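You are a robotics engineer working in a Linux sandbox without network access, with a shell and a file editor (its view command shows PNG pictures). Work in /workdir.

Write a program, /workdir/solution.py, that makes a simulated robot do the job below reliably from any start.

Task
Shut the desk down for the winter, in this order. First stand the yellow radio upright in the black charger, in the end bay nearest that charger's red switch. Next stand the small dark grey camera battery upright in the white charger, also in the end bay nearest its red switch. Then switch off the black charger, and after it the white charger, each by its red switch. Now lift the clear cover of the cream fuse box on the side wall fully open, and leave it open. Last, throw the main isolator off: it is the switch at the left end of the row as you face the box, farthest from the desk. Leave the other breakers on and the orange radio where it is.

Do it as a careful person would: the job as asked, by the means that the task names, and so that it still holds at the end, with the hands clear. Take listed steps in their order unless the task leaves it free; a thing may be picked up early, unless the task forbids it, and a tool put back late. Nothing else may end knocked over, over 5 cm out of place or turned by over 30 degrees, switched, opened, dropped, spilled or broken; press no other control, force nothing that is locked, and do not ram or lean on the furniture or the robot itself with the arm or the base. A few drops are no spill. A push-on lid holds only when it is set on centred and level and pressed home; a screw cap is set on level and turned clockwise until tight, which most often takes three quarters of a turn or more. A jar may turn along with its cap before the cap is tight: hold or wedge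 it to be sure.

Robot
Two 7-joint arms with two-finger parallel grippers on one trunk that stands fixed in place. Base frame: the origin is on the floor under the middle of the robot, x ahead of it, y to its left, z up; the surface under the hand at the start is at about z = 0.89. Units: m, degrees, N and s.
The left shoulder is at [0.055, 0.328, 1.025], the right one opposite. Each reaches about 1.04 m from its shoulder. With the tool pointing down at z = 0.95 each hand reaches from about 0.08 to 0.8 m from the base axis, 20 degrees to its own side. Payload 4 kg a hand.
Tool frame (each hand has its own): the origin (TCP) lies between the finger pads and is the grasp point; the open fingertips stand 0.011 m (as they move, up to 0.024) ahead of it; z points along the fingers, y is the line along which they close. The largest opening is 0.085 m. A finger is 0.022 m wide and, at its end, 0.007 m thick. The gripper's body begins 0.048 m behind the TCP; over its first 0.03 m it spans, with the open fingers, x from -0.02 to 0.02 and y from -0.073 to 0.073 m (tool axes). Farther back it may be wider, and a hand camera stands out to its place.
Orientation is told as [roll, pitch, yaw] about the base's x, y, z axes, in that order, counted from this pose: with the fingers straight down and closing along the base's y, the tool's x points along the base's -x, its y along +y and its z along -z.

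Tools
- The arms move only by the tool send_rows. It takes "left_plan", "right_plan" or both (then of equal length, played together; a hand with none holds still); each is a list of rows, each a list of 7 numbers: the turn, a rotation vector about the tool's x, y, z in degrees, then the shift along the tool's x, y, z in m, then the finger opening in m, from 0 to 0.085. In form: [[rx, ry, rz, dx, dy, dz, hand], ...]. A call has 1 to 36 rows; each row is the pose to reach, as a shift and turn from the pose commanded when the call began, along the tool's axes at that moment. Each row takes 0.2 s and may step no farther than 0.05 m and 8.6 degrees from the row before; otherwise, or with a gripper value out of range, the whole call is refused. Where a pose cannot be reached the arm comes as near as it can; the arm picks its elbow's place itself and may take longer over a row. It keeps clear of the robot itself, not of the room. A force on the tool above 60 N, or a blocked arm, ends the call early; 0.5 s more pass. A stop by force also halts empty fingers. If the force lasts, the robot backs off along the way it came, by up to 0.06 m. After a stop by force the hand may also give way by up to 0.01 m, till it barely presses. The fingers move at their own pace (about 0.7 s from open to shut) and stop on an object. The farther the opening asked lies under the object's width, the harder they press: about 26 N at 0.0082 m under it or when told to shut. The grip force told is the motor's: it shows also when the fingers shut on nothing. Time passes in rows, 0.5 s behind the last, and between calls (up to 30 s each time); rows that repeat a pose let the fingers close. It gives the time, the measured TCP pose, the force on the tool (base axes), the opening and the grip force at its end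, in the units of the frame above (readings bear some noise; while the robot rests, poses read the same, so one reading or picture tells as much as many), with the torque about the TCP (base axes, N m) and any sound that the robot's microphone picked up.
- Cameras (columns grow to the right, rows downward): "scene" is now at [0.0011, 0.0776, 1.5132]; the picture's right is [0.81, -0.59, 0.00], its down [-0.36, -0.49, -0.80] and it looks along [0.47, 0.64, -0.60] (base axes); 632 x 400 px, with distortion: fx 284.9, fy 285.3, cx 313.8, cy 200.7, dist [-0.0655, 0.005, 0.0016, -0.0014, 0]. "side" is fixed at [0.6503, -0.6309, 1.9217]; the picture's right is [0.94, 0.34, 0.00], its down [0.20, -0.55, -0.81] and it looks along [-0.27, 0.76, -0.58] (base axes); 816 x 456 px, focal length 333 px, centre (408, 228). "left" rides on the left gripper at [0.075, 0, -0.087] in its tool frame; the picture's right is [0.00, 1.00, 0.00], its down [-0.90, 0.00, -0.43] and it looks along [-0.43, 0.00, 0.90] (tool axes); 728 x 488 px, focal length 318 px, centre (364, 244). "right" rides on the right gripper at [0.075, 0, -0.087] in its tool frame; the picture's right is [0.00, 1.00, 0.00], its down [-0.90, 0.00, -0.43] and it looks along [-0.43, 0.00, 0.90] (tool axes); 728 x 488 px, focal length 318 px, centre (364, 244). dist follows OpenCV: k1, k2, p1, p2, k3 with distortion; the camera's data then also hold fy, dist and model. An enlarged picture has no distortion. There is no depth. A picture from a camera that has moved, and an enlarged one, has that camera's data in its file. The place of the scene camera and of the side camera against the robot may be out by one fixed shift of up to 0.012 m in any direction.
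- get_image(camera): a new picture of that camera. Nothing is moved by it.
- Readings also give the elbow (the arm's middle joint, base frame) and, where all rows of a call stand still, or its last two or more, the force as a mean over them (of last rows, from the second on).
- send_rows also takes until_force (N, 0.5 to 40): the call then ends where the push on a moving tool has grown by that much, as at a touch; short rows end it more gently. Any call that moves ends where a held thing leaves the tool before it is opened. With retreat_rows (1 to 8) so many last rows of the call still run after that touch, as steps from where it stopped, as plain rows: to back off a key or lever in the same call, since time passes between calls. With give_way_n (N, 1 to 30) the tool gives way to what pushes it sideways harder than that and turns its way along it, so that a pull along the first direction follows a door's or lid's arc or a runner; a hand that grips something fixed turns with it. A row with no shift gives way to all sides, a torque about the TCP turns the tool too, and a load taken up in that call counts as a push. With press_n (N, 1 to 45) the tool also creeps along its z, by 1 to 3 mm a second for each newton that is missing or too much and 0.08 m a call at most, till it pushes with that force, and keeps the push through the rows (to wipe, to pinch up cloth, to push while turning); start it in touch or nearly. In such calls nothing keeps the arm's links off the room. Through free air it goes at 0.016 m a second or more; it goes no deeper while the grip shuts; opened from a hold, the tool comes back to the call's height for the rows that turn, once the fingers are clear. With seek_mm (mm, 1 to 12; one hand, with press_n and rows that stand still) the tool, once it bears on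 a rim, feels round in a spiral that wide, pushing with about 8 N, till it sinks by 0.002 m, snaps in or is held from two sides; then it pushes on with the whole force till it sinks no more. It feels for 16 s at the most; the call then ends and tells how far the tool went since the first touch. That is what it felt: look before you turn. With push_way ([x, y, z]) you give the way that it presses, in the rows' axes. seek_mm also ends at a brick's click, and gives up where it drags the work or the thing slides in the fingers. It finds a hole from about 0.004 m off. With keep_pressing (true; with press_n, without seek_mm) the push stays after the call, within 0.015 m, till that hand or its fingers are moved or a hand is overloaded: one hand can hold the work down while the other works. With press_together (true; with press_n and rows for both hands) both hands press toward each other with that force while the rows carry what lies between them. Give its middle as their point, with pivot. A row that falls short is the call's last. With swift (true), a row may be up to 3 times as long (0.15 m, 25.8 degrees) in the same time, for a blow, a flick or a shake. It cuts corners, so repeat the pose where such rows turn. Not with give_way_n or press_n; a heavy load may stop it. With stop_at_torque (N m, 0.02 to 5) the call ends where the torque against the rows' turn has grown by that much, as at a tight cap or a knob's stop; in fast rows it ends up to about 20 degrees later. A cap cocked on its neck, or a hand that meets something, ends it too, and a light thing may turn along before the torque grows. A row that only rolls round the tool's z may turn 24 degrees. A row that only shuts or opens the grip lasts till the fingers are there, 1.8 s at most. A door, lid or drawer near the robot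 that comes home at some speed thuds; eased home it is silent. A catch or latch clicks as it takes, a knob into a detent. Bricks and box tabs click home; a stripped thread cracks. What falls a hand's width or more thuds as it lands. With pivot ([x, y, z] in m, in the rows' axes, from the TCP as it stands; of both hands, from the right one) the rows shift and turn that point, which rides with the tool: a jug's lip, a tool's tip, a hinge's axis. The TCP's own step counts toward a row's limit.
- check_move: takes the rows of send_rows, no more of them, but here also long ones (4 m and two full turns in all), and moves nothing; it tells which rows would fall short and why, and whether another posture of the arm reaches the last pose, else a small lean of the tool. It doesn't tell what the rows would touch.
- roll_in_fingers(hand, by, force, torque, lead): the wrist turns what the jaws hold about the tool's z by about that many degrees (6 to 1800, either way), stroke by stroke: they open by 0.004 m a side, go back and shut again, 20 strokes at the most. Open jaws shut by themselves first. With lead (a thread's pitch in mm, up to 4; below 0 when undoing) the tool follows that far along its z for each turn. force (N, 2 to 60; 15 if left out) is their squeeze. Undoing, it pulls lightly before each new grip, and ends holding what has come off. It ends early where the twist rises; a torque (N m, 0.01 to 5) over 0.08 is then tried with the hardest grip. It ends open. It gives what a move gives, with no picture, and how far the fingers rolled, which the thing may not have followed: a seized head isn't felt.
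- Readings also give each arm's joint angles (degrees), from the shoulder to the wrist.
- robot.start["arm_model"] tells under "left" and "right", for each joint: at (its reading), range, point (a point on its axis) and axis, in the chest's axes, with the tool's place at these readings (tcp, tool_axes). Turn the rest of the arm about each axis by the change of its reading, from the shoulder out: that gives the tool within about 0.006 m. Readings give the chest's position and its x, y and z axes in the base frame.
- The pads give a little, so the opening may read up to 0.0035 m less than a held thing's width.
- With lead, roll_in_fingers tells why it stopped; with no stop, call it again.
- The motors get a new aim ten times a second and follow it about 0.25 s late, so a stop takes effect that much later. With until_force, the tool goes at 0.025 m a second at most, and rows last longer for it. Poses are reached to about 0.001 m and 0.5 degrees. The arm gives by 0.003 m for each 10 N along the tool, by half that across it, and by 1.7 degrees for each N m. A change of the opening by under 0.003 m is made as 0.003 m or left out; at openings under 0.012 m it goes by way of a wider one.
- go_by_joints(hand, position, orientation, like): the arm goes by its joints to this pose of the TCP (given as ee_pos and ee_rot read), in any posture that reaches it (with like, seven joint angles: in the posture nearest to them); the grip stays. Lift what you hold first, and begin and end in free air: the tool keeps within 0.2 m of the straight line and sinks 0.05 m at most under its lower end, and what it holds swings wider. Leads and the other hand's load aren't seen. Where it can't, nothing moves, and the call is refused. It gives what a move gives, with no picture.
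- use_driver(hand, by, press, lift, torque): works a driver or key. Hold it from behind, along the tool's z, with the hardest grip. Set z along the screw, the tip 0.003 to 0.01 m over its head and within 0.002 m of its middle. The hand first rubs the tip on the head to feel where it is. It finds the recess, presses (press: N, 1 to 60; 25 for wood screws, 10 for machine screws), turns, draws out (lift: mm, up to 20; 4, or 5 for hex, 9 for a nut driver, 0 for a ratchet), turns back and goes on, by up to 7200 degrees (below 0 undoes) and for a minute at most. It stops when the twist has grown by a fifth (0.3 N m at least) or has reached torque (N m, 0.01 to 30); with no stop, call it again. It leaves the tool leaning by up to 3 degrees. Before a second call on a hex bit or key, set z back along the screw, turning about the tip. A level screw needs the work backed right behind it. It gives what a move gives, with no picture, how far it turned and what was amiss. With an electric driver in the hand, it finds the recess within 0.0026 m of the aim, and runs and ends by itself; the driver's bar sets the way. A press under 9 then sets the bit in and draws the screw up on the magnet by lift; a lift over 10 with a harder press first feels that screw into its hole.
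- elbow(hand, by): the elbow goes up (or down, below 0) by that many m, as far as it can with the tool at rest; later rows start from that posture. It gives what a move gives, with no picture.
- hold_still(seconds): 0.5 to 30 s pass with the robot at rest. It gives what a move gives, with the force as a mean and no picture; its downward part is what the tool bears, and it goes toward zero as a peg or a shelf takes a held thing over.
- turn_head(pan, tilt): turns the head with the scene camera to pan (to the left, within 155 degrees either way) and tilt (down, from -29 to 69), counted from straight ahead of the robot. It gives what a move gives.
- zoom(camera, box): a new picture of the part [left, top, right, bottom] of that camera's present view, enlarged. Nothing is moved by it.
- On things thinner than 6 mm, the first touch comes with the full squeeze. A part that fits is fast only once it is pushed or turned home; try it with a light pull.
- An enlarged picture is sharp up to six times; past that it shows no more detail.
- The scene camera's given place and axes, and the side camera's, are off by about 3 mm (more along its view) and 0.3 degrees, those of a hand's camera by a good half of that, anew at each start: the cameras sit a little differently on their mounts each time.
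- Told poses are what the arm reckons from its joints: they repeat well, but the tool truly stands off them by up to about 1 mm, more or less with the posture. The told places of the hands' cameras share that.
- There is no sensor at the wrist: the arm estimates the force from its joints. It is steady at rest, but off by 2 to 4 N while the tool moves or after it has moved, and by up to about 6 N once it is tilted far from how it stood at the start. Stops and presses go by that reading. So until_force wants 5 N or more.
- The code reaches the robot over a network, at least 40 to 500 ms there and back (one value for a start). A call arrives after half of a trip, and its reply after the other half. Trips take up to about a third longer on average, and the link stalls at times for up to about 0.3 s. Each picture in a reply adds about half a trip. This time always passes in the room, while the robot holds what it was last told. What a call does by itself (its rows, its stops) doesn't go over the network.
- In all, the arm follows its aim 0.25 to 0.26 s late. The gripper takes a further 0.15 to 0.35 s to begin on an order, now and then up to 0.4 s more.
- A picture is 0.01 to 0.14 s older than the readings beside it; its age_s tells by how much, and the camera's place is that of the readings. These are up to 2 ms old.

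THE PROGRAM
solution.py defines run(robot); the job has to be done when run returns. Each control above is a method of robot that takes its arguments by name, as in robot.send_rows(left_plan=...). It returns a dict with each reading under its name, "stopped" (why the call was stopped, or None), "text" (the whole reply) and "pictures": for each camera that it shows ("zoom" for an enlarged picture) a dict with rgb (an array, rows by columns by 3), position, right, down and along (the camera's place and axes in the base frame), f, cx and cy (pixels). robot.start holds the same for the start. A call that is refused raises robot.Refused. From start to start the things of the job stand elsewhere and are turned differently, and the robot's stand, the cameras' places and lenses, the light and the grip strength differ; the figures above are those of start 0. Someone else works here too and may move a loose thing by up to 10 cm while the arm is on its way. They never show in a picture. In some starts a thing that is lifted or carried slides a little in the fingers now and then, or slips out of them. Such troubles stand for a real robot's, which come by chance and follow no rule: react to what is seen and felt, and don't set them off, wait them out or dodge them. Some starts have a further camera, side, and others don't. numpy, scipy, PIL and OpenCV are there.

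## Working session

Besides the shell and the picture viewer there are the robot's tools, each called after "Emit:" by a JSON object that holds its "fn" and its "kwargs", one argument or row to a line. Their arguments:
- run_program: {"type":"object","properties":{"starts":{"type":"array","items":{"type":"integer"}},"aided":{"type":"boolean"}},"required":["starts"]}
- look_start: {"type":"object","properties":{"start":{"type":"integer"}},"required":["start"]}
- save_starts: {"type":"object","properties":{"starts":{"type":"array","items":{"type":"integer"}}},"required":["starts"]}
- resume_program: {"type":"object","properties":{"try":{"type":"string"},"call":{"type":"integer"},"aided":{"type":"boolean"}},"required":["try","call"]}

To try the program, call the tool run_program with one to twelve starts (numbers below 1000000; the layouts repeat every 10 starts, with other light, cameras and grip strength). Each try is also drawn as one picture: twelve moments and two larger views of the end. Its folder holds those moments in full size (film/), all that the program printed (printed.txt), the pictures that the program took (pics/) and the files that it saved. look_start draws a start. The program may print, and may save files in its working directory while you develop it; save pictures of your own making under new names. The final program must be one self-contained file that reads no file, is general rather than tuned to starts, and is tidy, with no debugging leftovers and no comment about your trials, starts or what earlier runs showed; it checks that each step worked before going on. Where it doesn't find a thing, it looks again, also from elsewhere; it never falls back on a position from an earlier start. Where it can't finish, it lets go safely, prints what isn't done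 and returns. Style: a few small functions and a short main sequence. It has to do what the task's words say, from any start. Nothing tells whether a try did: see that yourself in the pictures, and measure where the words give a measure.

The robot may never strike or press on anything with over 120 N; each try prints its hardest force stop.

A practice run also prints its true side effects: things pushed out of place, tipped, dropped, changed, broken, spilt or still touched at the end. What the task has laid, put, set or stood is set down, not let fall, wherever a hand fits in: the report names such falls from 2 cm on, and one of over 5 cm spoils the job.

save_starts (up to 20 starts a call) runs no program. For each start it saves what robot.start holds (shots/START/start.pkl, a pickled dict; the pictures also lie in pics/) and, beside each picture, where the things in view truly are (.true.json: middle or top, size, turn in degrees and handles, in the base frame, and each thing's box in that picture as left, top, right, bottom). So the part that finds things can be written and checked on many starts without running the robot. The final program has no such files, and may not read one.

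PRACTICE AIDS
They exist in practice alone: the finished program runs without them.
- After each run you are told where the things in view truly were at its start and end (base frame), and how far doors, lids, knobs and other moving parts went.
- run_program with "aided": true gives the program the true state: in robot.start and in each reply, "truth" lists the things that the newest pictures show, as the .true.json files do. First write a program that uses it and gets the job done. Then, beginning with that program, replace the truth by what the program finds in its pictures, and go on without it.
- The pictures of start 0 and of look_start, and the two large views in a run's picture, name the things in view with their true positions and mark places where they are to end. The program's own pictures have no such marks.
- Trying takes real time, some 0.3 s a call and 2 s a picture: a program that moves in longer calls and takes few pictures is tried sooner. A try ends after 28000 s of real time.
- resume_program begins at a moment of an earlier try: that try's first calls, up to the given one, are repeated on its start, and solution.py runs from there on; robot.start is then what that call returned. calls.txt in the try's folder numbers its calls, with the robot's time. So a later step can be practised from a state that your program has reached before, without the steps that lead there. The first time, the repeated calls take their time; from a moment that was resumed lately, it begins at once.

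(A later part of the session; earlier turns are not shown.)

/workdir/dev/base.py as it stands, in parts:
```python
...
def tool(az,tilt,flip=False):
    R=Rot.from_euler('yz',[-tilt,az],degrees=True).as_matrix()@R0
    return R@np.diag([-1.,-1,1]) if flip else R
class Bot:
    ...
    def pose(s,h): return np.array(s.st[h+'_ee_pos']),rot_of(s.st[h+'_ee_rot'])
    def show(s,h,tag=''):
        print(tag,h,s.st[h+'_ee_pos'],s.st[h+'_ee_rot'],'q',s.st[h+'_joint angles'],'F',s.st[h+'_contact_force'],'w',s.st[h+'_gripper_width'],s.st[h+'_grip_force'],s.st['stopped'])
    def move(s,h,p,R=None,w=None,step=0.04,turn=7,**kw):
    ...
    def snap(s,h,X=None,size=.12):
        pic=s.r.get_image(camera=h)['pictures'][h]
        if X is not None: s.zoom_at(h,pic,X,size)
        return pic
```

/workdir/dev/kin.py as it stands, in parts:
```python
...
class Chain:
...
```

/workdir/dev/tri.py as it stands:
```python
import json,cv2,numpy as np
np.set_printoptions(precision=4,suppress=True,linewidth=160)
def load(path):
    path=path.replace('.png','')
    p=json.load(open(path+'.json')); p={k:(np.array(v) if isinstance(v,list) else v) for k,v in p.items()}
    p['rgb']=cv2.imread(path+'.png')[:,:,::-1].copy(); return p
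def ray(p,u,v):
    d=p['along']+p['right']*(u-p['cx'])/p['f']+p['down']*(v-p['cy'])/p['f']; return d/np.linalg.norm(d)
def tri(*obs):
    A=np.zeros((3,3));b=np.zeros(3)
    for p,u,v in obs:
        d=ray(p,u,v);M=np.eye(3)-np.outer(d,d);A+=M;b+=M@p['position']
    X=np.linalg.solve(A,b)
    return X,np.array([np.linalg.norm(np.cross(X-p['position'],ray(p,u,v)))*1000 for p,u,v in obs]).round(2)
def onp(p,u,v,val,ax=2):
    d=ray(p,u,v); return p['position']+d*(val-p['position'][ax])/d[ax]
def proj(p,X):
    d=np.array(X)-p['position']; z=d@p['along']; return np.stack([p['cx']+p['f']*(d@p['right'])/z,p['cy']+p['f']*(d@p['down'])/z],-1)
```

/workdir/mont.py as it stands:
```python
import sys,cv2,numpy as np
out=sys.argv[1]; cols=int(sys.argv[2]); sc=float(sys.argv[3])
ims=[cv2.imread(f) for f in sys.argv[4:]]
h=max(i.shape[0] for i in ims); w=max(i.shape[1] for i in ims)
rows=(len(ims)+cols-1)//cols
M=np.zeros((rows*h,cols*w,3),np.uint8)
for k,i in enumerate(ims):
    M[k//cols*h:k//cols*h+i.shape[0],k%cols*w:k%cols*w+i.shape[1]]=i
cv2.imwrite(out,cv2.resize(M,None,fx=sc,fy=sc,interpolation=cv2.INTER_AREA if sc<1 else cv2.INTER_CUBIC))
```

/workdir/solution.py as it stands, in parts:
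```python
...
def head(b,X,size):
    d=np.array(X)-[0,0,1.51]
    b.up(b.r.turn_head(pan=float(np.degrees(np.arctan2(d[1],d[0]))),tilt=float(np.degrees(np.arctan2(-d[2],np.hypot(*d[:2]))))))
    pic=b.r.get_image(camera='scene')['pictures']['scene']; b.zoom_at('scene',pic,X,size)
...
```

Emit:
{"fn": "run_program", "kwargs": {
  "starts": [10],
  "aided": true
}}

```text
start 10: the program ran to its end; ended at 71 s after 49 calls; force stops 0; side effects: none; picture: runs/004_start10/film.png
truly, at the start (base frame, m): beach radio middle [0.435, 0.308, 0.982], turned -131.0 degrees; radio charger slot four top [0.698, 0.443, 0.915], turned -90.0 degrees; camera battery middle [0.278, 0.19, 0.911], turned 109.0 degrees; camera battery charger slot four top [0.698, 0.077, 0.915], turned -90.0 degrees; radio charger switch middle [0.639, 0.42, 0.922], turned to 50.0 degrees (shut 0.0, open 50.0); camera battery charger switch middle [0.639, 0.066, 0.922], turned to 50.0 degrees (shut 0.0, open 50.0); fuse box cover middle [0.1, 0.825, 1.407], turned to -0.0 degrees (shut 0.0, open 100.0); fuse box main breaker middle [-0.016, 0.841, 1.431], turned to 28.0 degrees (shut -28.0, open 28.0); rubber stamp middle [0.388, -0.25, 0.929], turned -90.0 degrees; small pot for sun cream middle [0.488, -0.38, 0.923], turned 61.0 degrees; beach radio middle [0.478, 0.52, 0.982], turned -95.0 degrees; lantern crank middle [0.628, -0.194, 1.061], turned to 0.0 degrees (shut 0.0, open 360.0); brass token middle [0.412, -0.52, 0.895], turned -91.0 degrees; brass token middle [0.449, -0.52, 0.895], turned -88.0 degrees; brass token middle [0.485, -0.52, 0.895], turned -94.0 degrees; brass token middle [0.413, -0.556, 0.895], turned -89.0 degrees
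truly, at the end (base frame, m): beach radio middle [0.435, 0.308, 0.982], turned -131.0 degrees; radio charger slot four top [0.698, 0.443, 0.915], turned -90.0 degrees; camera battery middle [0.278, 0.19, 0.911], turned 109.0 degrees; camera battery charger slot four top [0.698, 0.077, 0.915], turned -90.0 degrees; radio charger switch middle [0.639, 0.42, 0.922], turned to 50.0 degrees (shut 0.0, open 50.0); camera battery charger switch middle [0.639, 0.066, 0.922], turned to 50.0 degrees (shut 0.0, open 50.0); fuse box cover middle [0.1, 0.825, 1.407], turned to -0.0 degrees (shut 0.0, open 100.0); fuse box main breaker middle [-0.016, 0.841, 1.431], turned to 28.0 degrees (shut -28.0, open 28.0); fuse box sockets breaker middle [0.028, 0.846, 1.429], turned to 28.0 degrees (shut -28.0, open 28.0); fuse box lights breaker middle [0.01, 0.846, 1.429], turned to 28.0 degrees (shut -28.0, open 28.0); fuse box oven breaker middle [0.19, 0.846, 1.429], turned to 28.0 degrees (shut -28.0, open 28.0); lantern crank middle [0.628, -0.194, 1.061], turned to 0.0 degrees (shut 0.0, open 360.0)
truly, parts that move: radio charger switch turns from 0 (shut) to 50 (open) degrees: 50 at the start, 50 to 50 on the way, 50 at the end; camera battery charger switch turns from 0 (shut) to 50 (open) degrees: 50 at the start, 50 to 50 on the way, 50 at the end; fuse box cover turns from 0 (shut) to 100 (open) degrees: -0 at the start, -0 to -0 on the way, -0 at the end; fuse box main breaker turns from -28 (shut) to 28 (open) degrees: 28 at the start, 28 to 28 on the way, 28 at the end; lantern crank turns from 0 (shut) to 360 (open) degrees: 0 at the start, 0 to 0 on the way, 0 at the end; lantern switch turns from 0 (shut) to 50 (open) degrees: -0 at the start, -0 to -0 on the way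, -0 at the end; fuse box sockets breaker turns from -28 (shut) to 28 (open) degrees: 28 at the start, 28 to 28 on the way, 28 at the end; fuse box lights breaker turns from -28 (shut) to 28 (open) degrees: 28 at the start, 28 to 28 on the way, 28 at the end
, -54.8, -41.2] q [-165.4, -22.6, -74.1, 125.4, -54.1, 110.0, -32.7] F [0.4, -2.5, -0.8] w 0.0851 0.0 None
goj True [ -72.    -4.2 -135.3  121.3   51.3   79.1   55.6] 6.700000000000001
 left [0.3462, 0.2331, 1.0895] [-0.2, -55.0, 40.1] q [-68.1, -4.6, -131.2, 121.2, 51.0, 78.8, 55.9] F [1.5, 0.0, -1.1] w 0.0851 0.1 None
goj True [ -95.7  -32.5 -112.2   97.7   -8.8   91.7   47.4] 4.1
 left [0.2837, 0.18, 1.0064] [0.0, -30.0, 119.9] q [-95.1, -33.0, -111.0, 97.8, -9.2, 91.7, 48.2] F [3.9, 2.3, 0.2] w 0.0851 0.0 None
goj True [-137.3  -35.  -120.7   99.9   -8.3   22.2  147.6] 5.699999999999999
 left [0.6522, 0.4167, 1.0101] [0.0, -45.0, 40.0] q [-138.0, -34.3, -122.1, 99.8, -5.2, 22.1, 144.9] F [2.7, -0.6, -1.0] w 0.0851 0.2 None
goj True [-46.8 -44.1 -29.3  89.6 -14.8  68.6 170.3] 6.099999999999998
 left [0.354, 0.242, 1.3604] [-0.2, -59.9, 20.2] q [-22.8, -33.8, -35.6, 89.3, 13.8, 68.3, 143.7] F [3.8, -1.3, -1.7] w 0.0851 0.1 None
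refused it found no way there; nothing moved True [-48.1 -36.8  76.9 114.7 109.9 -66.3 108.1]
refused it found no way there; nothing moved False [ 175.    57.9  -72.7  145.    83.5  -52.7 -138.7]
goj True [-132.7  -27.6  -49.6   82.4   36.8   58.4  127.2] 6.300000000000004
 left [0.0865, 0.7061, 1.4697] [-1.5, -80.0, 126.6] q [-131.8, -27.0, -49.8, 82.4, 38.3, 59.1, 125.8] F [3.5, 0.6, -0.8] w 0.0851 0.1 None
refused it found no way there; nothing moved True [-167.2   32.  -153.5   48.3   67.4  100.3  166.4]
solution.py:102: UserWarning: Gimbal lock detected. Setting third angle to zero since it is not possible to uniquely determine all angles.
  goj(b,cr,'right',[0.55,0.0,1.4],tool(90,90)); head(b,[0.55,-0.12,1.4],0.45)
goj True [-30.1  40.  -71.9  65.1 -47.1  59.8 -99.4] 4.600000000000001
 right [0.5498, 0.0001, 1.3995] [-90.2, -90.0, -179.9] q [-30.0, 39.5, -71.1, 65.3, -48.1, 60.1, -98.8] F [-7.9, 3.4, -0.2] w 0.0851 0.0 None
goj True [-31.3  44.3 -81.3  65.1 -37.   55.8 165.6] 14.399999999999999
 right [0.5502, -0.0006, 1.3998] [89.9, 0.0, 0.0] q [-31.2, 44.0, -80.7, 64.9, -37.4, 56.2, 165.8] F [-5.3, 3.6, 1.9] w 0.0851 0.1 None
 right [0.5501, 0.0006, 1.3998] [89.9, 0.0, 0.0] q [-31.1, 44.0, -80.7, 65.0, -37.4, 56.0, 165.8] F [-5.0, 2.9, 2.6] w 0.0 29.0 None
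 right [0.5499, -0.0003, 1.4009] [89.9, 0.0, 0.0] q [-31.2, 43.9, -80.7, 64.8, -37.4, 56.2, 165.7] F [-4.4, 1.9, -0.6] w 0.034 0.0 None
 right [0.5499, 0.0005, 1.3998] [89.9, 0.0, 0.0] q [-31.1, 44.0, -80.7, 64.9, -37.4, 56.0, 165.8] F [-4.7, 2.1, 2.7] w 0.0561 0.1 None
```

```bash
cd /workdir; P=runs/004_start10/pics; ls $P/*.png | xargs -n1 basename | tr '\n' ' '; F=($(ls $P/*zoom.png)); python3 mont.py v/a.png 2 1 ${F[@]:0:4}; python3 mont.py v/b.png 2 1 ${F[@]:4}
```

```text
000_left.png 000_right.png 000_scene.png 000_side.png 004_left.png 005_zoom.png 008_left.png 009_zoom.png 011_left.png 012_zoom.png 017_left.png 018_zoom.png 021_left.png 023_left.png 025_left.png 028_left.png 029_zoom.png 031_left.png 032_zoom.png 034_scene.png 035_zoom.png 037_scene.png 038_zoom.png 042_scene.png 043_zoom.png 047_scene.png 048_zoom.png 051_scene.png 052_zoom.png 053_right.png 055_right.png 057_right.png 
```

View /workdir/v/a.png

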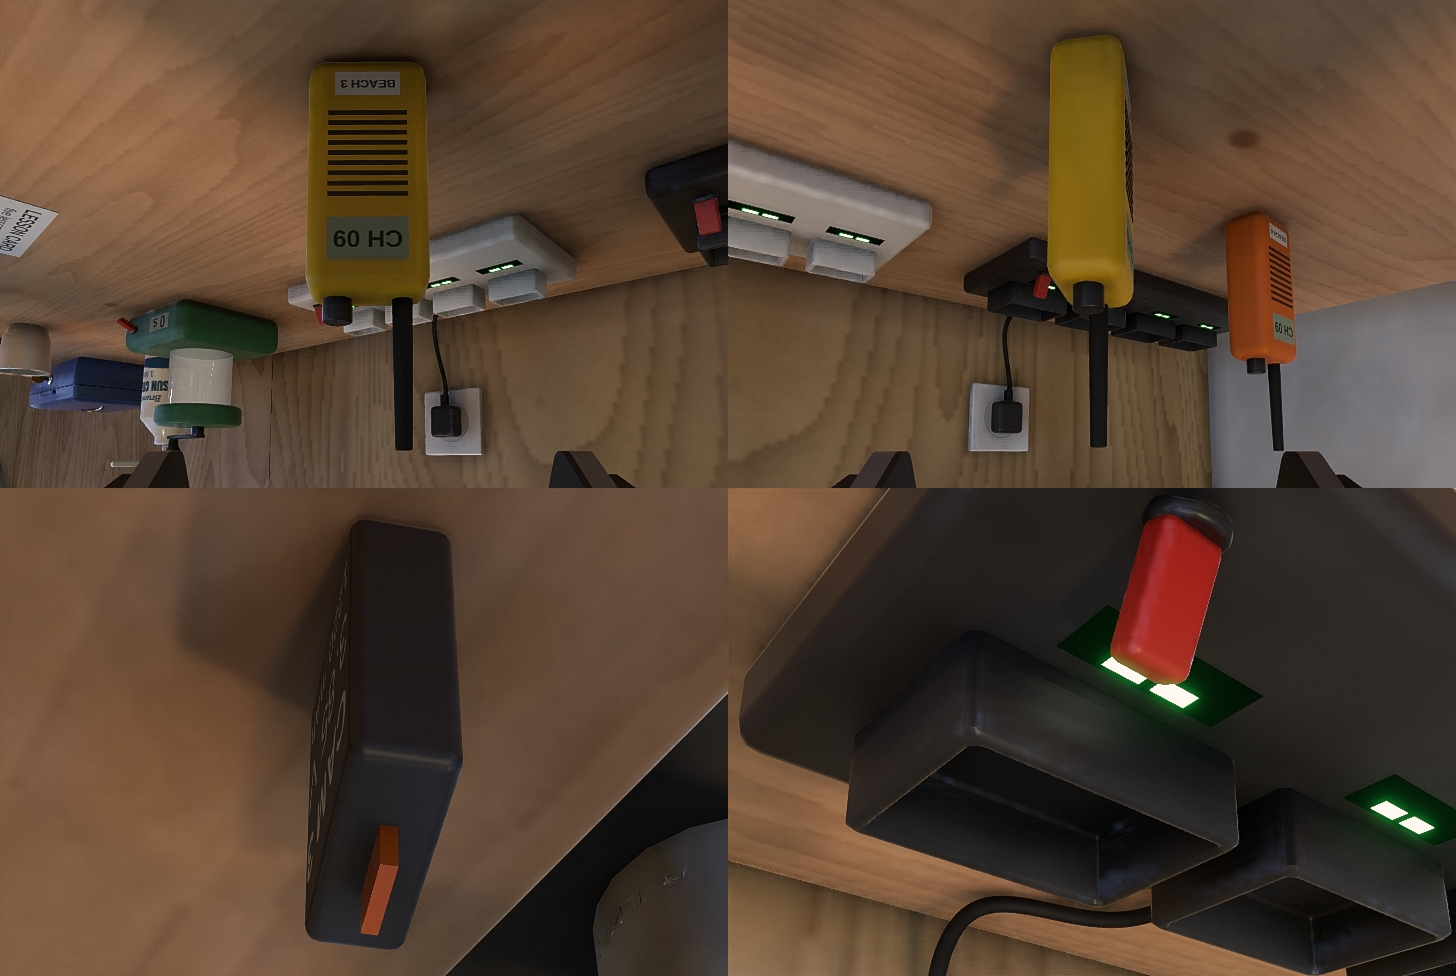

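View /workdir/v/b.png

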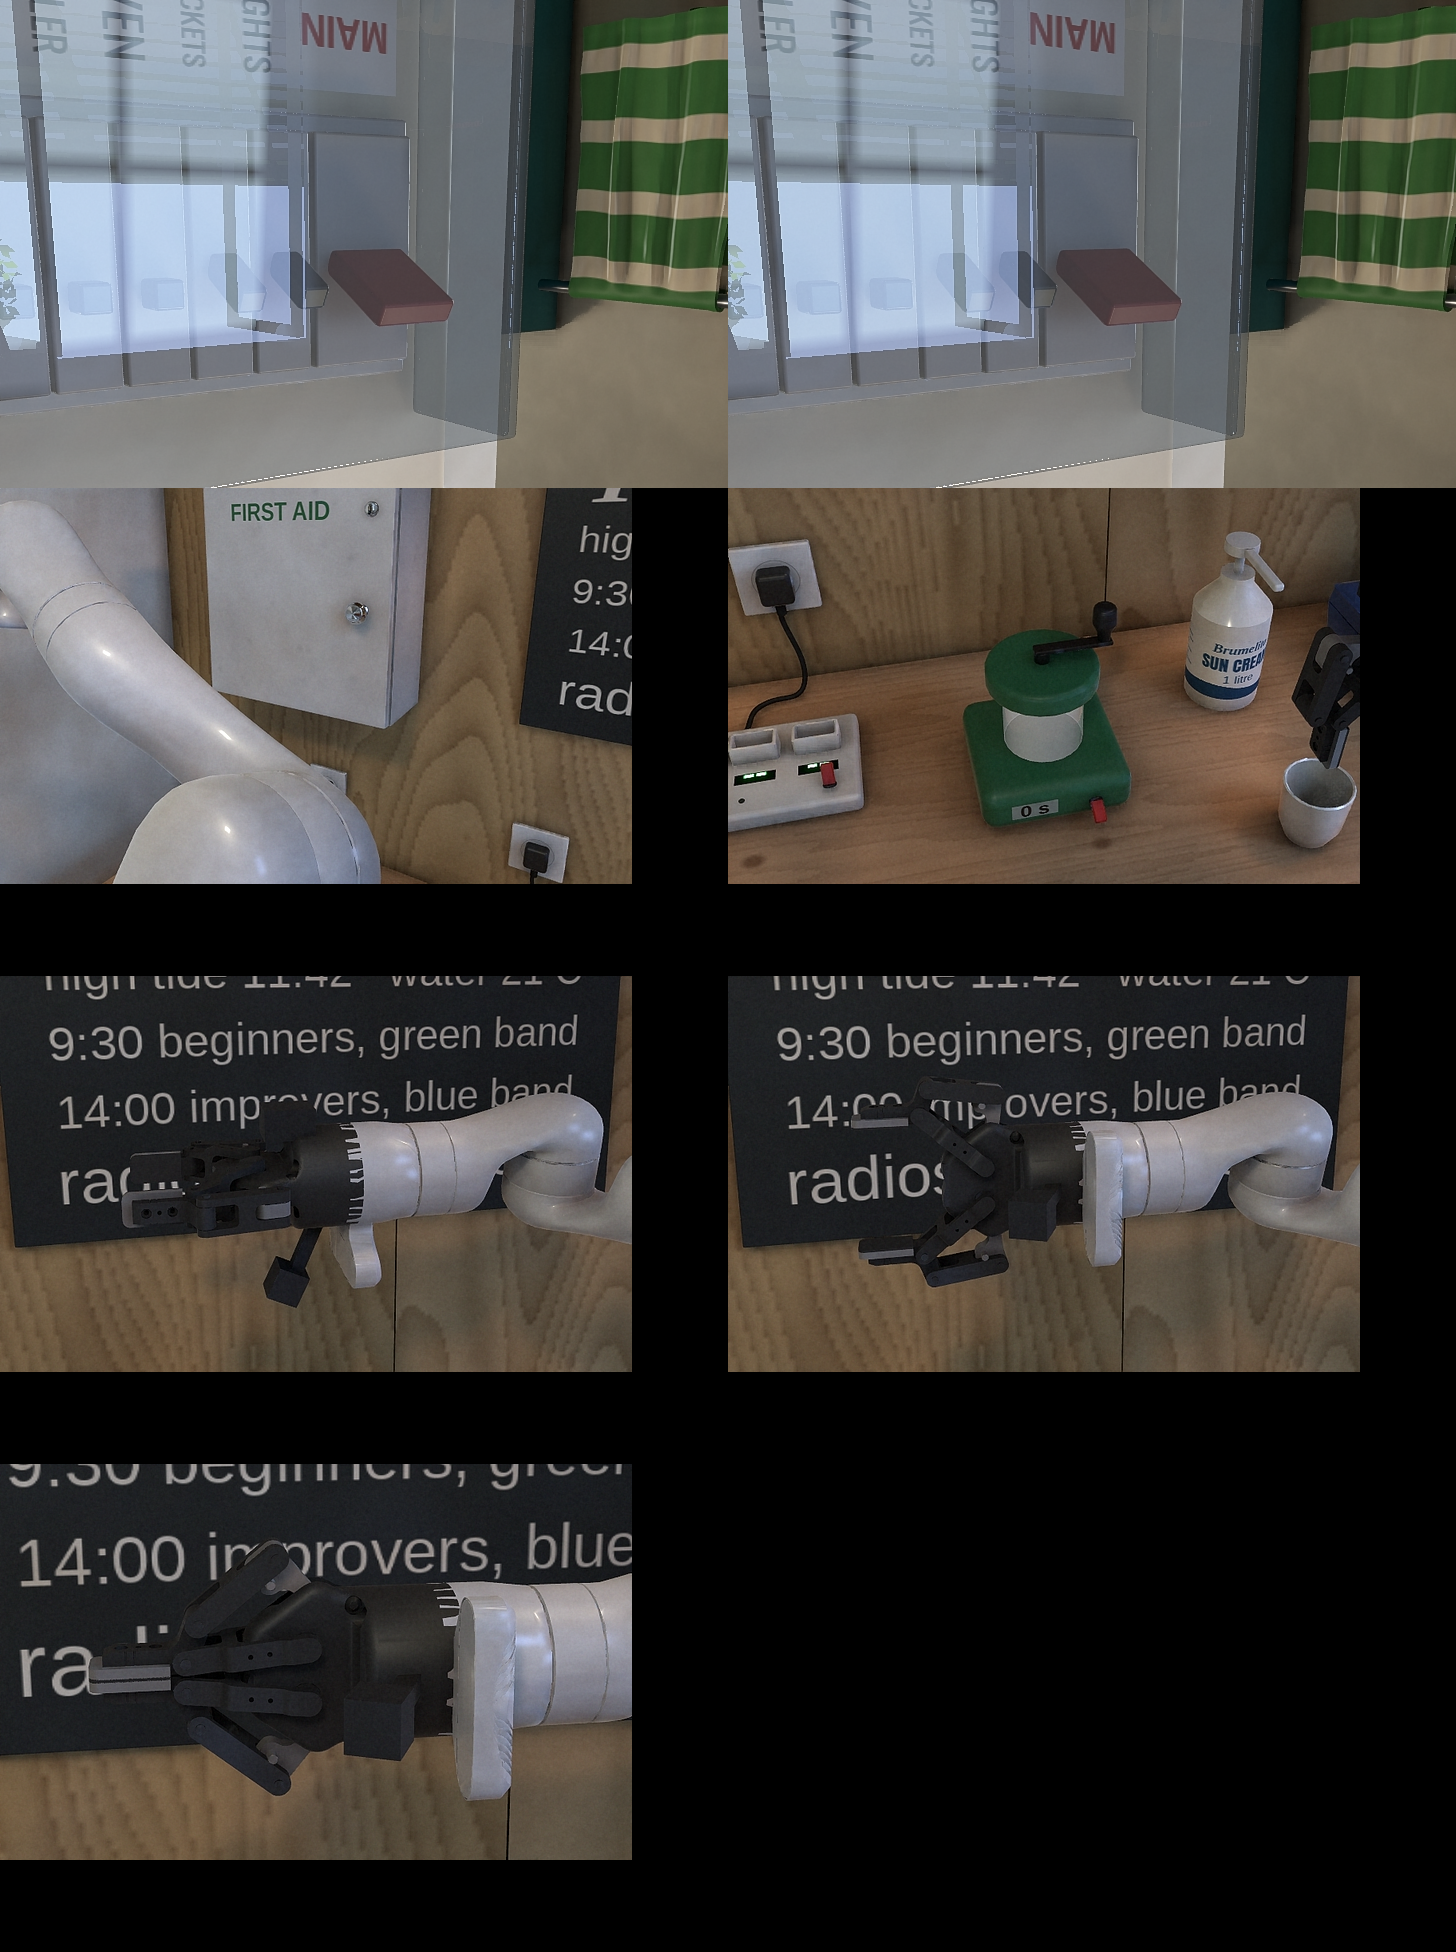

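```bash
cd /workdir/dev; cat > m2.py <<'EOF'
from tri import *
P='/workdir/runs/004_start10/pics/';Q='/workdir/runs/002_start0/pics/'
L=lambda n:load(P+n); K=lambda n:load(Q+n)
a,b,c=L('005_zoom'),L('009_zoom'),K('003_zoom')
def loc(X,o,yaw):
    y=np.radians(yaw); d=X-o; return np.array([d[0]*np.cos(y)+d[1]*np.sin(y),-d[0]*np.sin(y)+d[1]*np.cos(y),d[2]])
o=np.array([.435,.308,.89])
for n,r in(('ant tip',tri((a,403,447),(b,370,444),(c,382,396))),('ant base',tri((a,402,302),(c,391,297))),('knob top',tri((a,337,322),(b,360,308),(c,328,260)))): print(n,loc(r[0],o,-131),r[1])
a,b=L('012_zoom'),K('005_zoom');o=np.array([.278,.19,.89])
for n,r in(('tab',tri((a,386,378),(b,337,232))),('tab2',tri((a,369,447),(b,251,260))),('tabbase',tri((a,389,338),(b,343,220)))): print(n,loc(r[0],o,109),r[1])
a,b,c=L('018_zoom'),K('009_zoom'),K('013_zoom')
print('collar in near sw',tri((a,249,258),(b,174,298),(c,174,302)))
print('collar in far other',tri((a,370,409),(b,413,444),(c,409,438)))
print('floor far other',tri((a,371,346),(b,407,399),(c,406,393)))
print('lever tip',tri((a,425,175),(b,201,155),(c,190,160)))
print('black body', onp(b,82,20,.908),onp(b,107,460,.91),onp(K('008_left'),676,175,.91),onp(K('008_left'),640,283,.91),onp(K('008_left'),500,171,.90))
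p=K('016_left');print('white body',onp(p,208,90,.91),onp(p,555,92,.91),onp(p,241,236,.91),'wall',onp(p,364,303,.89),onp(K('008_left'),640,340,.89))
s=K('000_side'); s2=K('039_side'); h=L('035_zoom')
print('cab br',tri((h,388,239),(s,516,233)),'cab bl',onp(h,213,198,.69,0),onp(h,388,239,.69,0),onp(h,416,215,.8,0))
h=L('038_zoom');print('lantern',[onp(h,u,v,z) for u,v,z in((255,310,.93),(402,282,.93),(238,218,.93),(315,170,1.03),(377,115,1.1),(505,205,.89),(515,48,1.1),(590,290,.956))])
h=L('043_zoom')
from base import tool
R=tool(90,90);t=np.array([.55,0,1.4])
for n,u,v in(('cam corner',296,331),('cam corner',263,312),('cam',310,292),('white',368,310),('white',382,300),('body',300,150),('body',300,250),('wrist',430,146),('wrist',430,238),('j6',560,120),('tip',130,195)): print(n,R.T@(onp(h,u,v,.55,0)-t))
h=L('052_zoom')
for n,u,v in(('tip',90,210),('padend',172,212),('knuckle',190,262),('knuckle',280,330),('knuckle',275,78),('palm',240,215)): print(n,(onp(h,u,v,.535,0)-t))
h=K('031_zoom')
print('box',[onp(h,u,v,.863,1) for u,v in((100,26),(509,27),(102,333),(498,323))])
print('cover',[onp(h,u,v,.823,1) for u,v in((123,125),(513,120),(123,299),(505,290),(265,300),(372,298))])
print('main text',onp(h,154,256,.86,1),'lever',onp(h,157,176,.84,1))
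a,b=L('029_zoom'),K('032_zoom')
print('lever tip +x top',tri((a,379,324),(b,309,121)),'-x',tri((a,451,318),(b,237,120)),'root +x bottom',tri((a,333,250),(b,308,165)))
print('cheek top back', tri((a,415,411),(b,187,10)),'top front',tri((a,512,436),(b,190,24)))
a=K('037_left');print('cover bottom corners',tri((a,592,218),(h,123,299)),tri((a,258,218),(h,505,290)),'box bottom back',onp(a,582,166,.93,1),tri((a,581,166),(K('030_scene'),286,257)))
print('wall end',onp(K('030_scene'),257,250,.95,1),onp(K('030_scene'),545,320,.95,1))
EOF
python3 m2.py
```

```text
ant tip [-0.0161 -0.0001  0.1829] [0.81 0.88 0.54]
ant base [-0.0159 -0.0004  0.1177] [0.95 0.95]
knob top [ 0.0139 -0.0003  0.126 ] [1.72 1.05 0.89]
tab [0.0033 0.0015 0.0392] [1.74 1.74]
tab2 [-0.0027 -0.0012  0.0554] [1.23 1.23]
tabbase [0.0027 0.0027 0.0332] [0.85 0.85]
collar in near sw (array([0.6775, 0.4129, 0.9349]), array([0.7 , 0.15, 0.56]))
collar in far other (array([0.7182, 0.4719, 0.9342]), array([1.17, 0.8 , 1.1 ]))
floor far other (array([0.7151, 0.4713, 0.9182]), array([0.22, 0.98, 0.8 ]))
lever tip (array([0.6421, 0.4204, 0.9347]), array([1.19, 0.79, 0.62]))
black body [0.6166 0.3913 0.908 ] [0.7389 0.3909 0.91  ] [0.6153 0.745  0.91  ] [0.7414 0.7563 0.91  ] [0.6132 0.5741 0.9   ]
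white body [0.6137 0.0396 0.91  ] [0.6151 0.3012 0.91  ] [0.7415 0.0381 0.91  ] wall [0.8466 0.1569 0.89  ] [0.8457 0.8108 0.89  ]
cab br (array([0.6879, 0.3138, 1.265 ]), array([4.38, 4.38])) cab bl [0.69   0.6668 1.2626] [0.69   0.3124 1.2602] [0.8    0.3073 1.2658]
lantern [array([ 0.5671, -0.0739,  0.93  ]), array([ 0.5702, -0.2207,  0.93  ]), array([ 0.7019, -0.0772,  0.93  ]), array([ 0.6396, -0.1494,  1.03  ]), array([ 0.6173, -0.2022,  1.1   ]), array([ 0.6986, -0.389 ,  0.89  ]), array([ 0.7011, -0.3709,  1.1   ]), array([ 0.4963, -0.379 ,  0.956 ])]
cam corner [ 0.1038 -0.     -0.1032]
cam corner [ 0.0858 -0.     -0.0786]
cam [ 0.0734 -0.     -0.1141]
white [ 0.0925 -0.     -0.1591]
white [ 0.0854 -0.     -0.1701]
body [-0.036  -0.     -0.1075]
body [ 0.0396 -0.     -0.1068]
wrist [-0.034  -0.     -0.2056]
wrist [ 0.0383 -0.     -0.2076]
j6 [-0.0493 -0.     -0.3108]
tip [-0.0103  0.      0.0116]
tip [-0.015   0.0265  0.0041]
padend [-0.015  -0.0104  0.0014]
knuckle [-0.015  -0.018  -0.0234]
knuckle [-0.015  -0.0598 -0.06  ]
knuckle [-0.015  -0.0588  0.063 ]
palm [-0.015  -0.0417 -0.0016]
box [array([-0.0555,  0.863 ,  1.5359]), array([0.2553, 0.863 , 1.5341]), array([-0.0573,  0.863 ,  1.3009]), array([0.2565, 0.863 , 1.2995])]
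cover [array([-0.0398,  0.823 ,  1.4675]), array([0.2454, 0.823 , 1.4678]), array([-0.0412,  0.823 ,  1.34  ]), array([0.2448, 0.823 , 1.339 ]), array([0.0629, 0.823 , 1.3363]), array([0.1432, 0.823 , 1.3356])]
main text [-0.017   0.86    1.3616] lever [-0.0152  0.84    1.4272]
lever tip +x top (array([-0.0032,  0.8273,  1.4378]), array([1.72, 1.72])) -x (array([-0.0264,  0.8272,  1.4381]), array([1.25, 1.25])) root +x bottom (array([-0.0024,  0.847 ,  1.4199]), array([2.07, 2.07]))
cheek top back (array([-0.0413,  0.8604,  1.4699]), array([1.93, 1.93])) top front (array([-0.041 ,  0.8173,  1.4703]), array([1.12, 1.12]))
cover bottom corners (array([-0.0407,  0.8177,  1.3425]), array([0.92, 0.92])) (array([0.2415, 0.8147, 1.3417]), array([0.04, 0.04])) box bottom back [-0.0975  0.93    1.3039] (array([-0.0561,  0.8672,  1.3013]), array([0.77, 0.77]))
wall end [-0.1446  0.95    1.2966] [0.833  0.95   1.0176]
```

```bash
cd /workdir; sed -n '/^def solve/,/^def run/p' solution.py | head -n -1 > dev/expl.py; cat dev/base.py dev/kin.py dev/expl.py > solution.py; cat >> solution.py <<'EOF'
def tr(b,name,cam='side'):
    r=b.r.get_image(camera=cam)
    print('   ',[(t['name'],t.get('now')) for t in r['truth'] if name in t['name']] if isinstance(r['truth'],list) else r['truth'])
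def run(robot):
    b=Bot(robot); h='left'; c=Chain(robot.start,h)
    b.move(h,[0.3737,0.3357,1.25],w=0.0)
    b.move(h,[0.3,0.5,1.3],tool(50,50)); b.move(h,[0.2,0.65,1.3],tool(90,100)); b.show(h)
    R=tool(90,120); piv=np.array([0.1,0.863,1.473]); corner=R@[-0.011,0,0.024]
    def at(phi):
        k=min(1,max(phi,0)/60); loc=np.array([0,-0.023-0.02*k,-0.126+0.009*k])
        return piv+Rot.from_euler('x',-phi,degrees=True).apply(loc)-corner
    b.move(h,at(0)+[0,-0.06,-0.05],R); b.show(h); b.snap(h,[0.1,0.82,1.34],0.15)
    b.move(h,at(0)+[0,0,-0.015],R); b.show(h); b.snap(h)
    for phi in (0,10,20,30,40,50,60):
        b.move(h,at(phi),R,step=0.01); b.show(h,phi); tr(b,'cover')
    b.move(h,at(60)+[0,0,-0.01],R); robot.hold_still(seconds=1); tr(b,'cover')
    for phi in (60,70,80,90):
        b.move(h,at(phi),R,step=0.01); b.show(h,phi); tr(b,'cover')
    r=b.move(h,at(108),R,step=0.005,until_force=8); b.show(h,'end'); print(at(100),r['text'][:300]); tr(b,'cover')
    b.move(h,b.pose(h)[0]+[0,-0.02,-0.08],R); robot.hold_still(seconds=2); tr(b,'cover'); b.snap(h)
    R=tool(90,100); tip=R@[0.011,0,0.024]
    b.move(h,np.array([-0.016,0.72,1.42])-tip,R); b.snap(h,[-0.016,0.84,1.43],0.15); b.show(h)
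    b.move(h,np.array([-0.017,0.80,1.447])-tip,R); b.move(h,np.array([-0.017,0.841,1.447])-tip,R); b.show(h); b.snap(h)
    for z in(1.436,1.43,1.424,1.418,1.412):
        r=b.move(h,np.array([-0.017,0.841,z])-tip,R,step=0.003); b.show(h,z); tr(b,'main',h); print([l for l in r['text'].split('\n') if 'sound' in l])
    b.move(h,np.array([-0.016,0.72,1.42])-tip,R); b.snap(h,[-0.016,0.84,1.43],0.15)
    b.move(h,[0.2,0.62,1.3],tool(90,90)); head(b,[0.1,0.83,1.43],0.5)
    b.move(h,[0.3,0.5,1.3],tool(50,50),w=0.03); b.move(h,[0.55,0.3,1.2],tool(0,30)); b.show(h)
    R=tool(0,30); tip=R@[0,0,0.016]; g=np.array([0.642,0.066,0.929])-tip
    b.move(h,g+[0,0,0.08],R); b.snap(h); b.move(h,g,R,step=0.02); b.show(h); b.move(h,g,R,w=0.005); b.move(h,g,R); b.show(h,'pinch'); b.snap(h)
    for dx in (0.004,0.008,0.012,0.016):
        r=b.move(h,g-[dx,0,0],R,step=0.002); b.show(h,dx); tr(b,'switch',h); print([l for l in r['text'].split('\n') if 'sound' in l])
    b.move(h,g-[dx,0,0],R,w=0.03); b.move(h,g+[0,0,0.08],R); b.snap(h);tr(b,'switch',h)
EOF
```

```text
(no output)
```

Emit:
{"fn": "run_program", "kwargs": {
  "starts": [20],
  "aided": true
}}

```text
start 20: the program ran to its end; ended at 77 s after 82 calls; force stops 4, the hardest at 68 N; side effects: none; picture: runs/005_start20/film.png
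truly, at the start (base frame, m): beach radio middle [0.435, 0.308, 0.982], turned -131.0 degrees; radio charger slot four top [0.698, 0.443, 0.915], turned -90.0 degrees; camera battery middle [0.278, 0.19, 0.911], turned 109.0 degrees; camera battery charger slot four top [0.698, 0.077, 0.915], turned -90.0 degrees; radio charger switch middle [0.639, 0.42, 0.922], turned to 50.0 degrees (shut 0.0, open 50.0); camera battery charger switch middle [0.639, 0.066, 0.922], turned to 50.0 degrees (shut 0.0, open 50.0); fuse box cover middle [0.1, 0.825, 1.407], turned to -0.0 degrees (shut 0.0, open 100.0); fuse box main breaker middle [-0.016, 0.841, 1.431], turned to 28.0 degrees (shut -28.0, open 28.0); rubber stamp middle [0.388, -0.25, 0.929], turned -90.0 degrees; small pot for sun cream middle [0.488, -0.38, 0.923], turned 61.0 degrees; beach radio middle [0.478, 0.52, 0.982], turned -95.0 degrees; lantern crank middle [0.628, -0.194, 1.061], turned to 0.0 degrees (shut 0.0, open 360.0); brass token middle [0.412, -0.52, 0.895], turned -91.0 degrees; brass token middle [0.449, -0.52, 0.895], turned -88.0 degrees; brass token middle [0.485, -0.52, 0.895], turned -94.0 degrees; brass token middle [0.413, -0.556, 0.895], turned -89.0 degrees
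truly, at the end (base frame, m): beach radio middle [0.435, 0.308, 0.982], turned -131.0 degrees; radio charger slot four top [0.698, 0.443, 0.915], turned -90.0 degrees; camera battery middle [0.278, 0.19, 0.911], turned 109.0 degrees; camera battery charger slot four top [0.682, 0.077, 0.915], turned -91.0 degrees; camera battery charger switch middle [0.622, 0.067, 0.922], turned to 49.6 degrees (shut 0.0, open 50.0); fuse box cover middle [0.1, 0.825, 1.407], turned to -0.0 degrees (shut 0.0, open 100.0); fuse box main breaker middle [-0.016, 0.841, 1.431], turned to 28.0 degrees (shut -28.0, open 28.0); camera battery charger middle [0.663, 0.171, 0.911], turned -91.0 degrees; camera battery charger cord middle [0.794, 0.12, 0.923]; camera battery charger plug middle [0.838, 0.1, 1.03], turned -90.0 degrees; rubber stamp middle [0.388, -0.25, 0.929], turned -90.0 degrees; wind-up lantern middle [0.628, -0.15, 0.962], turned -90.0 degrees; small pot for sun cream middle [0.488, -0.38, 0.923], turned 61.0 degrees; lantern crank middle [0.628, -0.194, 1.061], turned to 0.0 degrees (shut 0.0, open 360.0); brass token middle [0.412, -0.52, 0.895], turned -91.0 degrees; brass token middle [0.449, -0.52, 0.895], turned -88.0 degrees
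truly, parts that move: radio charger switch turns from 0 (shut) to 50 (open) degrees: 50 at the start, 50 to 50 on the way, 50 at the end; camera battery charger switch turns from 0 (shut) to 50 (open) degrees: 50 at the start, 49.6 to 50 on the way, 49.6 at the end; fuse box cover turns from 0 (shut) to 100 (open) degrees: -0 at the start, -0 to -0 on the way, -0 at the end; fuse box main breaker turns from -28 (shut) to 28 (open) degrees: 28 at the start, 28 to 28 on the way, 28 at the end; lantern crank turns from 0 (shut) to 360 (open) degrees: 0 at the start, 0 to 0 on the way, 0 at the end; fuse box oven breaker turns from -28 (shut) to 28 (open) degrees: 28 at the start, 28 to 28 on the way, 28 at the end; fuse box sockets breaker turns from -28 (shut) to 28 (open) degrees: 28 at the start, 28 to 28 on the way, 28 at the end; fuse box lights breaker turns from -28 (shut) to 28 (open) degrees: 28 at the start, 28 to 28 on the way, 28 at the end
one
    [('fuse box main breaker', 28.0)]
[]
1.43 left [-0.0185, 0.7934, 1.4466] [-177.4, -78.9, -93.1] q [-45.1, -30.8, 36.8, 116.2, -26.9, -16.8, -134.6] F [0.3, -12.9, 1.0] w 0.0 26.2 stopped in row 9 (left hand): the force on the tool passed its limit at 60 N (the readings are from after the stop); the commanded pose is now the measured one
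    [('fuse box main breaker', 28.0)]
[]
1.424 left [-0.0183, 0.7937, 1.4463] [-177.5, -78.2, -92.7] q [-43.1, -30.7, 38.0, 116.9, -26.4, -18.9, -134.6] F [4.7, -57.7, 11.9] w 0.0 26.7 None
    [('fuse box main breaker', 28.0)]
[]
1.418 left [-0.0192, 0.7934, 1.4433] [-177.0, -78.2, -93.3] q [-43.0, -31.4, 37.8, 117.4, -26.7, -19.1, -134.1] F [0.0, -14.6, -0.7] w 0.0 27.0 stopped in row 1 (left hand): the force on the tool passed its limit at 63 N (the readings are from after the stop); the commanded pose is now the measured one
    [('fuse box main breaker', 28.0)]
[]
1.412 left [-0.0197, 0.7934, 1.4396] [-177.1, -77.4, -93.0] q [-41.0, -32.0, 38.8, 118.7, -26.1, -21.7, -133.7] F [1.5, -14.4, 0.5] w 0.0 26.7 stopped in row 12 (left hand): the force on the tool passed its limit at 62 N (the readings are from after the stop); the commanded pose is now the measured one
    [('fuse box main breaker', 28.0)]
[]
 left [0.5503, 0.2998, 1.1992] [0.1, -29.7, -0.1] q [-115.2, -29.4, -74.9, 81.0, -45.7, 80.2, -146.8] F [-0.5, 0.2, 2.5] w 0.03 0.0 None
 left [0.6343, 0.0663, 0.9429] [-0.1, -30.4, 0.1] q [-110.2, -60.2, -93.9, 88.0, -69.8, 58.6, -160.6] F [0.1, -0.6, 0.6] w 0.03 0.1 None
pinch left [0.6346, 0.0661, 0.944] [0.0, -30.3, 0.0] q [-110.3, -60.1, -93.9, 87.7, -69.6, 58.9, -160.7] F [2.7, -1.1, 4.8] w 0.012 36.7 None
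0.004 left [0.6305, 0.0661, 0.944] [0.0, -30.2, -0.2] q [-109.8, -59.9, -93.8, 88.5, -69.6, 58.8, -160.2] F [4.6, 0.9, 4.9] w 0.012 37.2 None
    [('camera battery charger switch', 49.8)]
[]
0.008 left [0.6256, 0.0656, 0.9439] [-0.2, -29.8, 0.1] q [-109.4, -59.7, -93.6, 88.9, -69.2, 59.1, -160.5] F [2.4, 0.9, 7.3] w 0.012 37.1 None
    [('camera battery charger switch', 50.0)]
[]
0.012 left [0.6221, 0.0661, 0.9441] [-0.1, -30.0, 0.0] q [-108.8, -59.5, -93.4, 89.7, -69.4, 58.8, -160.2] F [2.4, -0.9, 10.4] w 0.012 37.4 None
    [('camera battery charger switch', 49.8)]
[]
0.016 left [0.6187, 0.0664, 0.9439] [-0.1, -30.0, -0.1] q [-108.3, -59.4, -93.2, 90.4, -69.4, 58.6, -159.9] F [2.4, 0.2, 9.7] w 0.012 37.1 None
    [('camera battery charger switch', 49.7)]
[]
    [('camera battery charger switch', 49.6)]
```

```bash
cd /workdir; D=$(ls -d runs/* | tail -1); sed -e 's/ q \[[^]]*\]//' $D/printed.txt | cut -c1-170; ls $D/pics/*.png | xargs -n1 basename | tr '\n' ' '
```

```text
 left [0.1995, 0.6498, 1.2994] [-178.7, -80.0, -91.2] F [0.8, -0.8, 0.9] w 0.0 29.6 None
 left [0.1814, 0.6717, 1.2958] [-179.9, -76.6, -89.8] F [-1.8, -1.2, 2.1] w 0.0 29.8 None
 left [0.1776, 0.6822, 1.2991] [-178.8, -75.7, -90.7] F [1.5, -1.8, 1.1] w 0.0 29.3 None
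0 left [0.1737, 0.6908, 1.3016] [-179.3, -75.0, -90.3] F [-0.5, 0.2, 3.6] w 0.0 29.5 None
    [('fuse box cover', -0.0)]
10 left [0.1695, 0.6997, 1.3048] [-179.8, -74.2, -89.8] F [-0.1, 0.7, 1.3] w 0.0 29.7 None
    [('fuse box cover', -0.0)]
20 left [0.1592, 0.7135, 1.3137] [-178.6, -72.3, -90.4] F [-0.2, 0.1, 2.2] w 0.0 29.3 None
    [('fuse box cover', -0.0)]
30 left [0.0999, 0.7584, 1.3632] [179.7, -60.1, -89.9] F [0.1, 0.5, 0.0] w 0.0 29.3 None
    [('fuse box cover', -0.0)]
40 left [0.0996, 0.7425, 1.3832] [179.9, -59.9, -89.9] F [-1.6, 0.5, 2.2] w 0.0 29.6 None
    [('fuse box cover', -0.0)]
50 left [0.1007, 0.7314, 1.4048] [179.9, -59.9, -90.0] F [-0.5, -0.5, -0.6] w 0.0 29.6 None
    [('fuse box cover', -0.0)]
60 left [0.0992, 0.7251, 1.4311] [179.8, -59.9, -89.9] F [-1.0, -0.5, 1.9] w 0.0 28.7 None
    [('fuse box cover', -0.0)]
    [('fuse box cover', -0.0)]
60 left [0.1007, 0.7246, 1.4313] [-179.3, -60.1, -90.7] F [0.7, 0.6, 2.3] w 0.0 29.5 None
    [('fuse box cover', -0.0)]
70 left [0.0999, 0.723, 1.4516] [179.8, -59.9, -89.5] F [-0.3, 0.6, 0.0] w 0.0 30.0 None
    [('fuse box cover', -0.0)]
80 left [0.1002, 0.7254, 1.4731] [179.7, -60.0, -89.8] F [-0.8, -0.4, 1.8] w 0.0 29.7 None
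    [('fuse box cover', -0.0)]
90 left [0.1003, 0.7308, 1.4949] [-179.5, -60.2, -90.5] F [1.0, 0.3, 1.1] w 0.0 29.7 None
    [('fuse box cover', -0.0)]
end left [0.0994, 0.7497, 1.5281] [179.7, -60.0, -89.8] F [0.9, -0.8, 1.5] w 0.0 30.0 None
[0.1        0.73995975 1.51413729] clock: 30.4
left_ee_pos: [0.0994, 0.7497, 1.5281]
left_ee_rot: [179.7, -60.0, -89.8]
left_contact_force: [0.9, -0.8, 1.5]
left_moment: [0.15, -0.06, -0.11]
left_gripper_width: 0.0
left_grip_force: 30.0
left_joint angles: [-73.3, -21.6, 1.7, 119.5, -19.6, -40.5, -156.6]
left_elbow: [0.0099, 0.1831, 1
    [('fuse box cover', -0.0)]
    [('fuse box cover', -0.0)]
 left [-0.015, 0.6936, 1.4261] [-178.2, -80.2, -91.6] F [-0.5, -3.0, 0.3] w 0.0 29.9 None
 left [-0.0182, 0.7941, 1.4538] [-178.7, -80.4, -92.0] F [3.4, -52.3, -1.0] w 0.0 27.0 None
1.436 left [-0.018, 0.7938, 1.4503] [-178.4, -80.5, -92.3] F [-0.1, -12.5, 2.1] w 0.0 27.7 stopped in row 4 (left hand): the force on the tool passed its limit at 68 N (t
    [('fuse box main breaker', 28.0)]
[]
1.43 left [-0.0185, 0.7934, 1.4466] [-177.4, -78.9, -93.1] F [0.3, -12.9, 1.0] w 0.0 26.2 stopped in row 9 (left hand): the force on the tool passed its limit at 60 N (th
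    [('fuse box main breaker', 28.0)]
[]
1.424 left [-0.0183, 0.7937, 1.4463] [-177.5, -78.2, -92.7] F [4.7, -57.7, 11.9] w 0.0 26.7 None
    [('fuse box main breaker', 28.0)]
[]
1.418 left [-0.0192, 0.7934, 1.4433] [-177.0, -78.2, -93.3] F [0.0, -14.6, -0.7] w 0.0 27.0 stopped in row 1 (left hand): the force on the tool passed its limit at 63 N (
    [('fuse box main breaker', 28.0)]
[]
1.412 left [-0.0197, 0.7934, 1.4396] [-177.1, -77.4, -93.0] F [1.5, -14.4, 0.5] w 0.0 26.7 stopped in row 12 (left hand): the force on the tool passed its limit at 62 N (
    [('fuse box main breaker', 28.0)]
[]
 left [0.5503, 0.2998, 1.1992] [0.1, -29.7, -0.1] F [-0.5, 0.2, 2.5] w 0.03 0.0 None
 left [0.6343, 0.0663, 0.9429] [-0.1, -30.4, 0.1] F [0.1, -0.6, 0.6] w 0.03 0.1 None
pinch left [0.6346, 0.0661, 0.944] [0.0, -30.3, 0.0] F [2.7, -1.1, 4.8] w 0.012 36.7 None
0.004 left [0.6305, 0.0661, 0.944] [0.0, -30.2, -0.2] F [4.6, 0.9, 4.9] w 0.012 37.2 None
    [('camera battery charger switch', 49.8)]
[]
0.008 left [0.6256, 0.0656, 0.9439] [-0.2, -29.8, 0.1] F [2.4, 0.9, 7.3] w 0.012 37.1 None
    [('camera battery charger switch', 50.0)]
[]
0.012 left [0.6221, 0.0661, 0.9441] [-0.1, -30.0, 0.0] F [2.4, -0.9, 10.4] w 0.012 37.4 None
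    [('camera battery charger switch', 49.8)]
[]
0.016 left [0.6187, 0.0664, 0.9439] [-0.1, -30.0, -0.1] F [2.4, 0.2, 9.7] w 0.012 37.1 None
    [('camera battery charger switch', 49.7)]
[]
    [('camera battery charger switch', 49.6)]
000_left.png 000_right.png 000_scene.png 000_side.png 006_left.png 007_zoom.png 009_left.png 011_side.png 013_side.png 016_side.png 018_side.png 020_side.png 023_side.png 025_side.png 028_side.png 031_side.png 033_side.png 035_side.png 037_side.png 040_side.png 043_side.png 044_left.png 047_left.png 048_zoom.png 051_left.png 053_left.png 056_left.png 058_left.png 060_left.png 063_left.png 065_left.png 066_zoom.png 070_scene.png 071_zoom.png 076_left.png 081_left.png 083_left.png 085_left.png 087_left.png 090_left.png 093_left.png 094_left.png 
```

```bash
cd /workdir; D=runs/005_start20; head -12 $D/printed.txt | cut -c1-170; sed -n 4,9p $D/calls.txt;  python3 mont.py v/a.png 2 0.8 $D/pics/011_side.png $D/pics/081_left.png $D/pics/083_left.png $D/pics/094_left.png
```

```text
 left [0.1995, 0.6498, 1.2994] [-178.7, -80.0, -91.2] q [-107.7, -44.1, -44.7, 140.5, -53.2, -25.7, -157.6] F [0.8, -0.8, 0.9] w 0.0 29.6 None
 left [0.1814, 0.6717, 1.2958] [-179.9, -76.6, -89.8] q [-110.5, -36.4, -47.0, 144.9, -40.2, -39.2, -169.3] F [-1.8, -1.2, 2.1] w 0.0 29.8 None
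 left [0.1776, 0.6822, 1.2991] [-178.8, -75.7, -90.7] q [-115.3, -35.4, -48.0, 145.0, -34.0, -41.0, -175.4] F [1.5, -1.8, 1.1] w 0.0 29.3 None
0 left [0.1737, 0.6908, 1.3016] [-179.3, -75.0, -90.3] q [-116.1, -32.6, -48.4, 145.1, -32.5, -44.3, -175.6] F [-0.5, 0.2, 3.6] w 0.0 29.5 None
    [('fuse box cover', -0.0)]
10 left [0.1695, 0.6997, 1.3048] [-179.8, -74.2, -89.8] q [-116.9, -29.9, -48.6, 145.1, -30.8, -47.4, -175.8] F [-0.1, 0.7, 1.3] w 0.0 29.7 None
    [('fuse box cover', -0.0)]
20 left [0.1592, 0.7135, 1.3137] [-178.6, -72.3, -90.4] q [-118.9, -25.6, -49.3, 144.8, -28.8, -52.9, -176.0] F [-0.2, 0.1, 2.2] w 0.0 29.3 None
    [('fuse box cover', -0.0)]
30 left [0.0999, 0.7584, 1.3632] [179.7, -60.1, -89.9] q [-106.9, -6.2, -26.6, 143.6, -9.7, -78.1, -175.5] F [0.1, 0.5, 0.0] w 0.0 29.3 None
    [('fuse box cover', -0.0)]
40 left [0.0996, 0.7425, 1.3832] [179.9, -59.9, -89.9] q [-101.1, -12.0, -20.2, 142.8, -10.1, -71.7, -176.0] F [-1.6, 0.5, 2.2] w 0.0 29.6 None
4 8.0 s send_rows
5 8.1 s get_image
6 8.3 s zoom
7 9.3 s send_rows
8 9.4 s get_image
9 10.5 s send_rows
```

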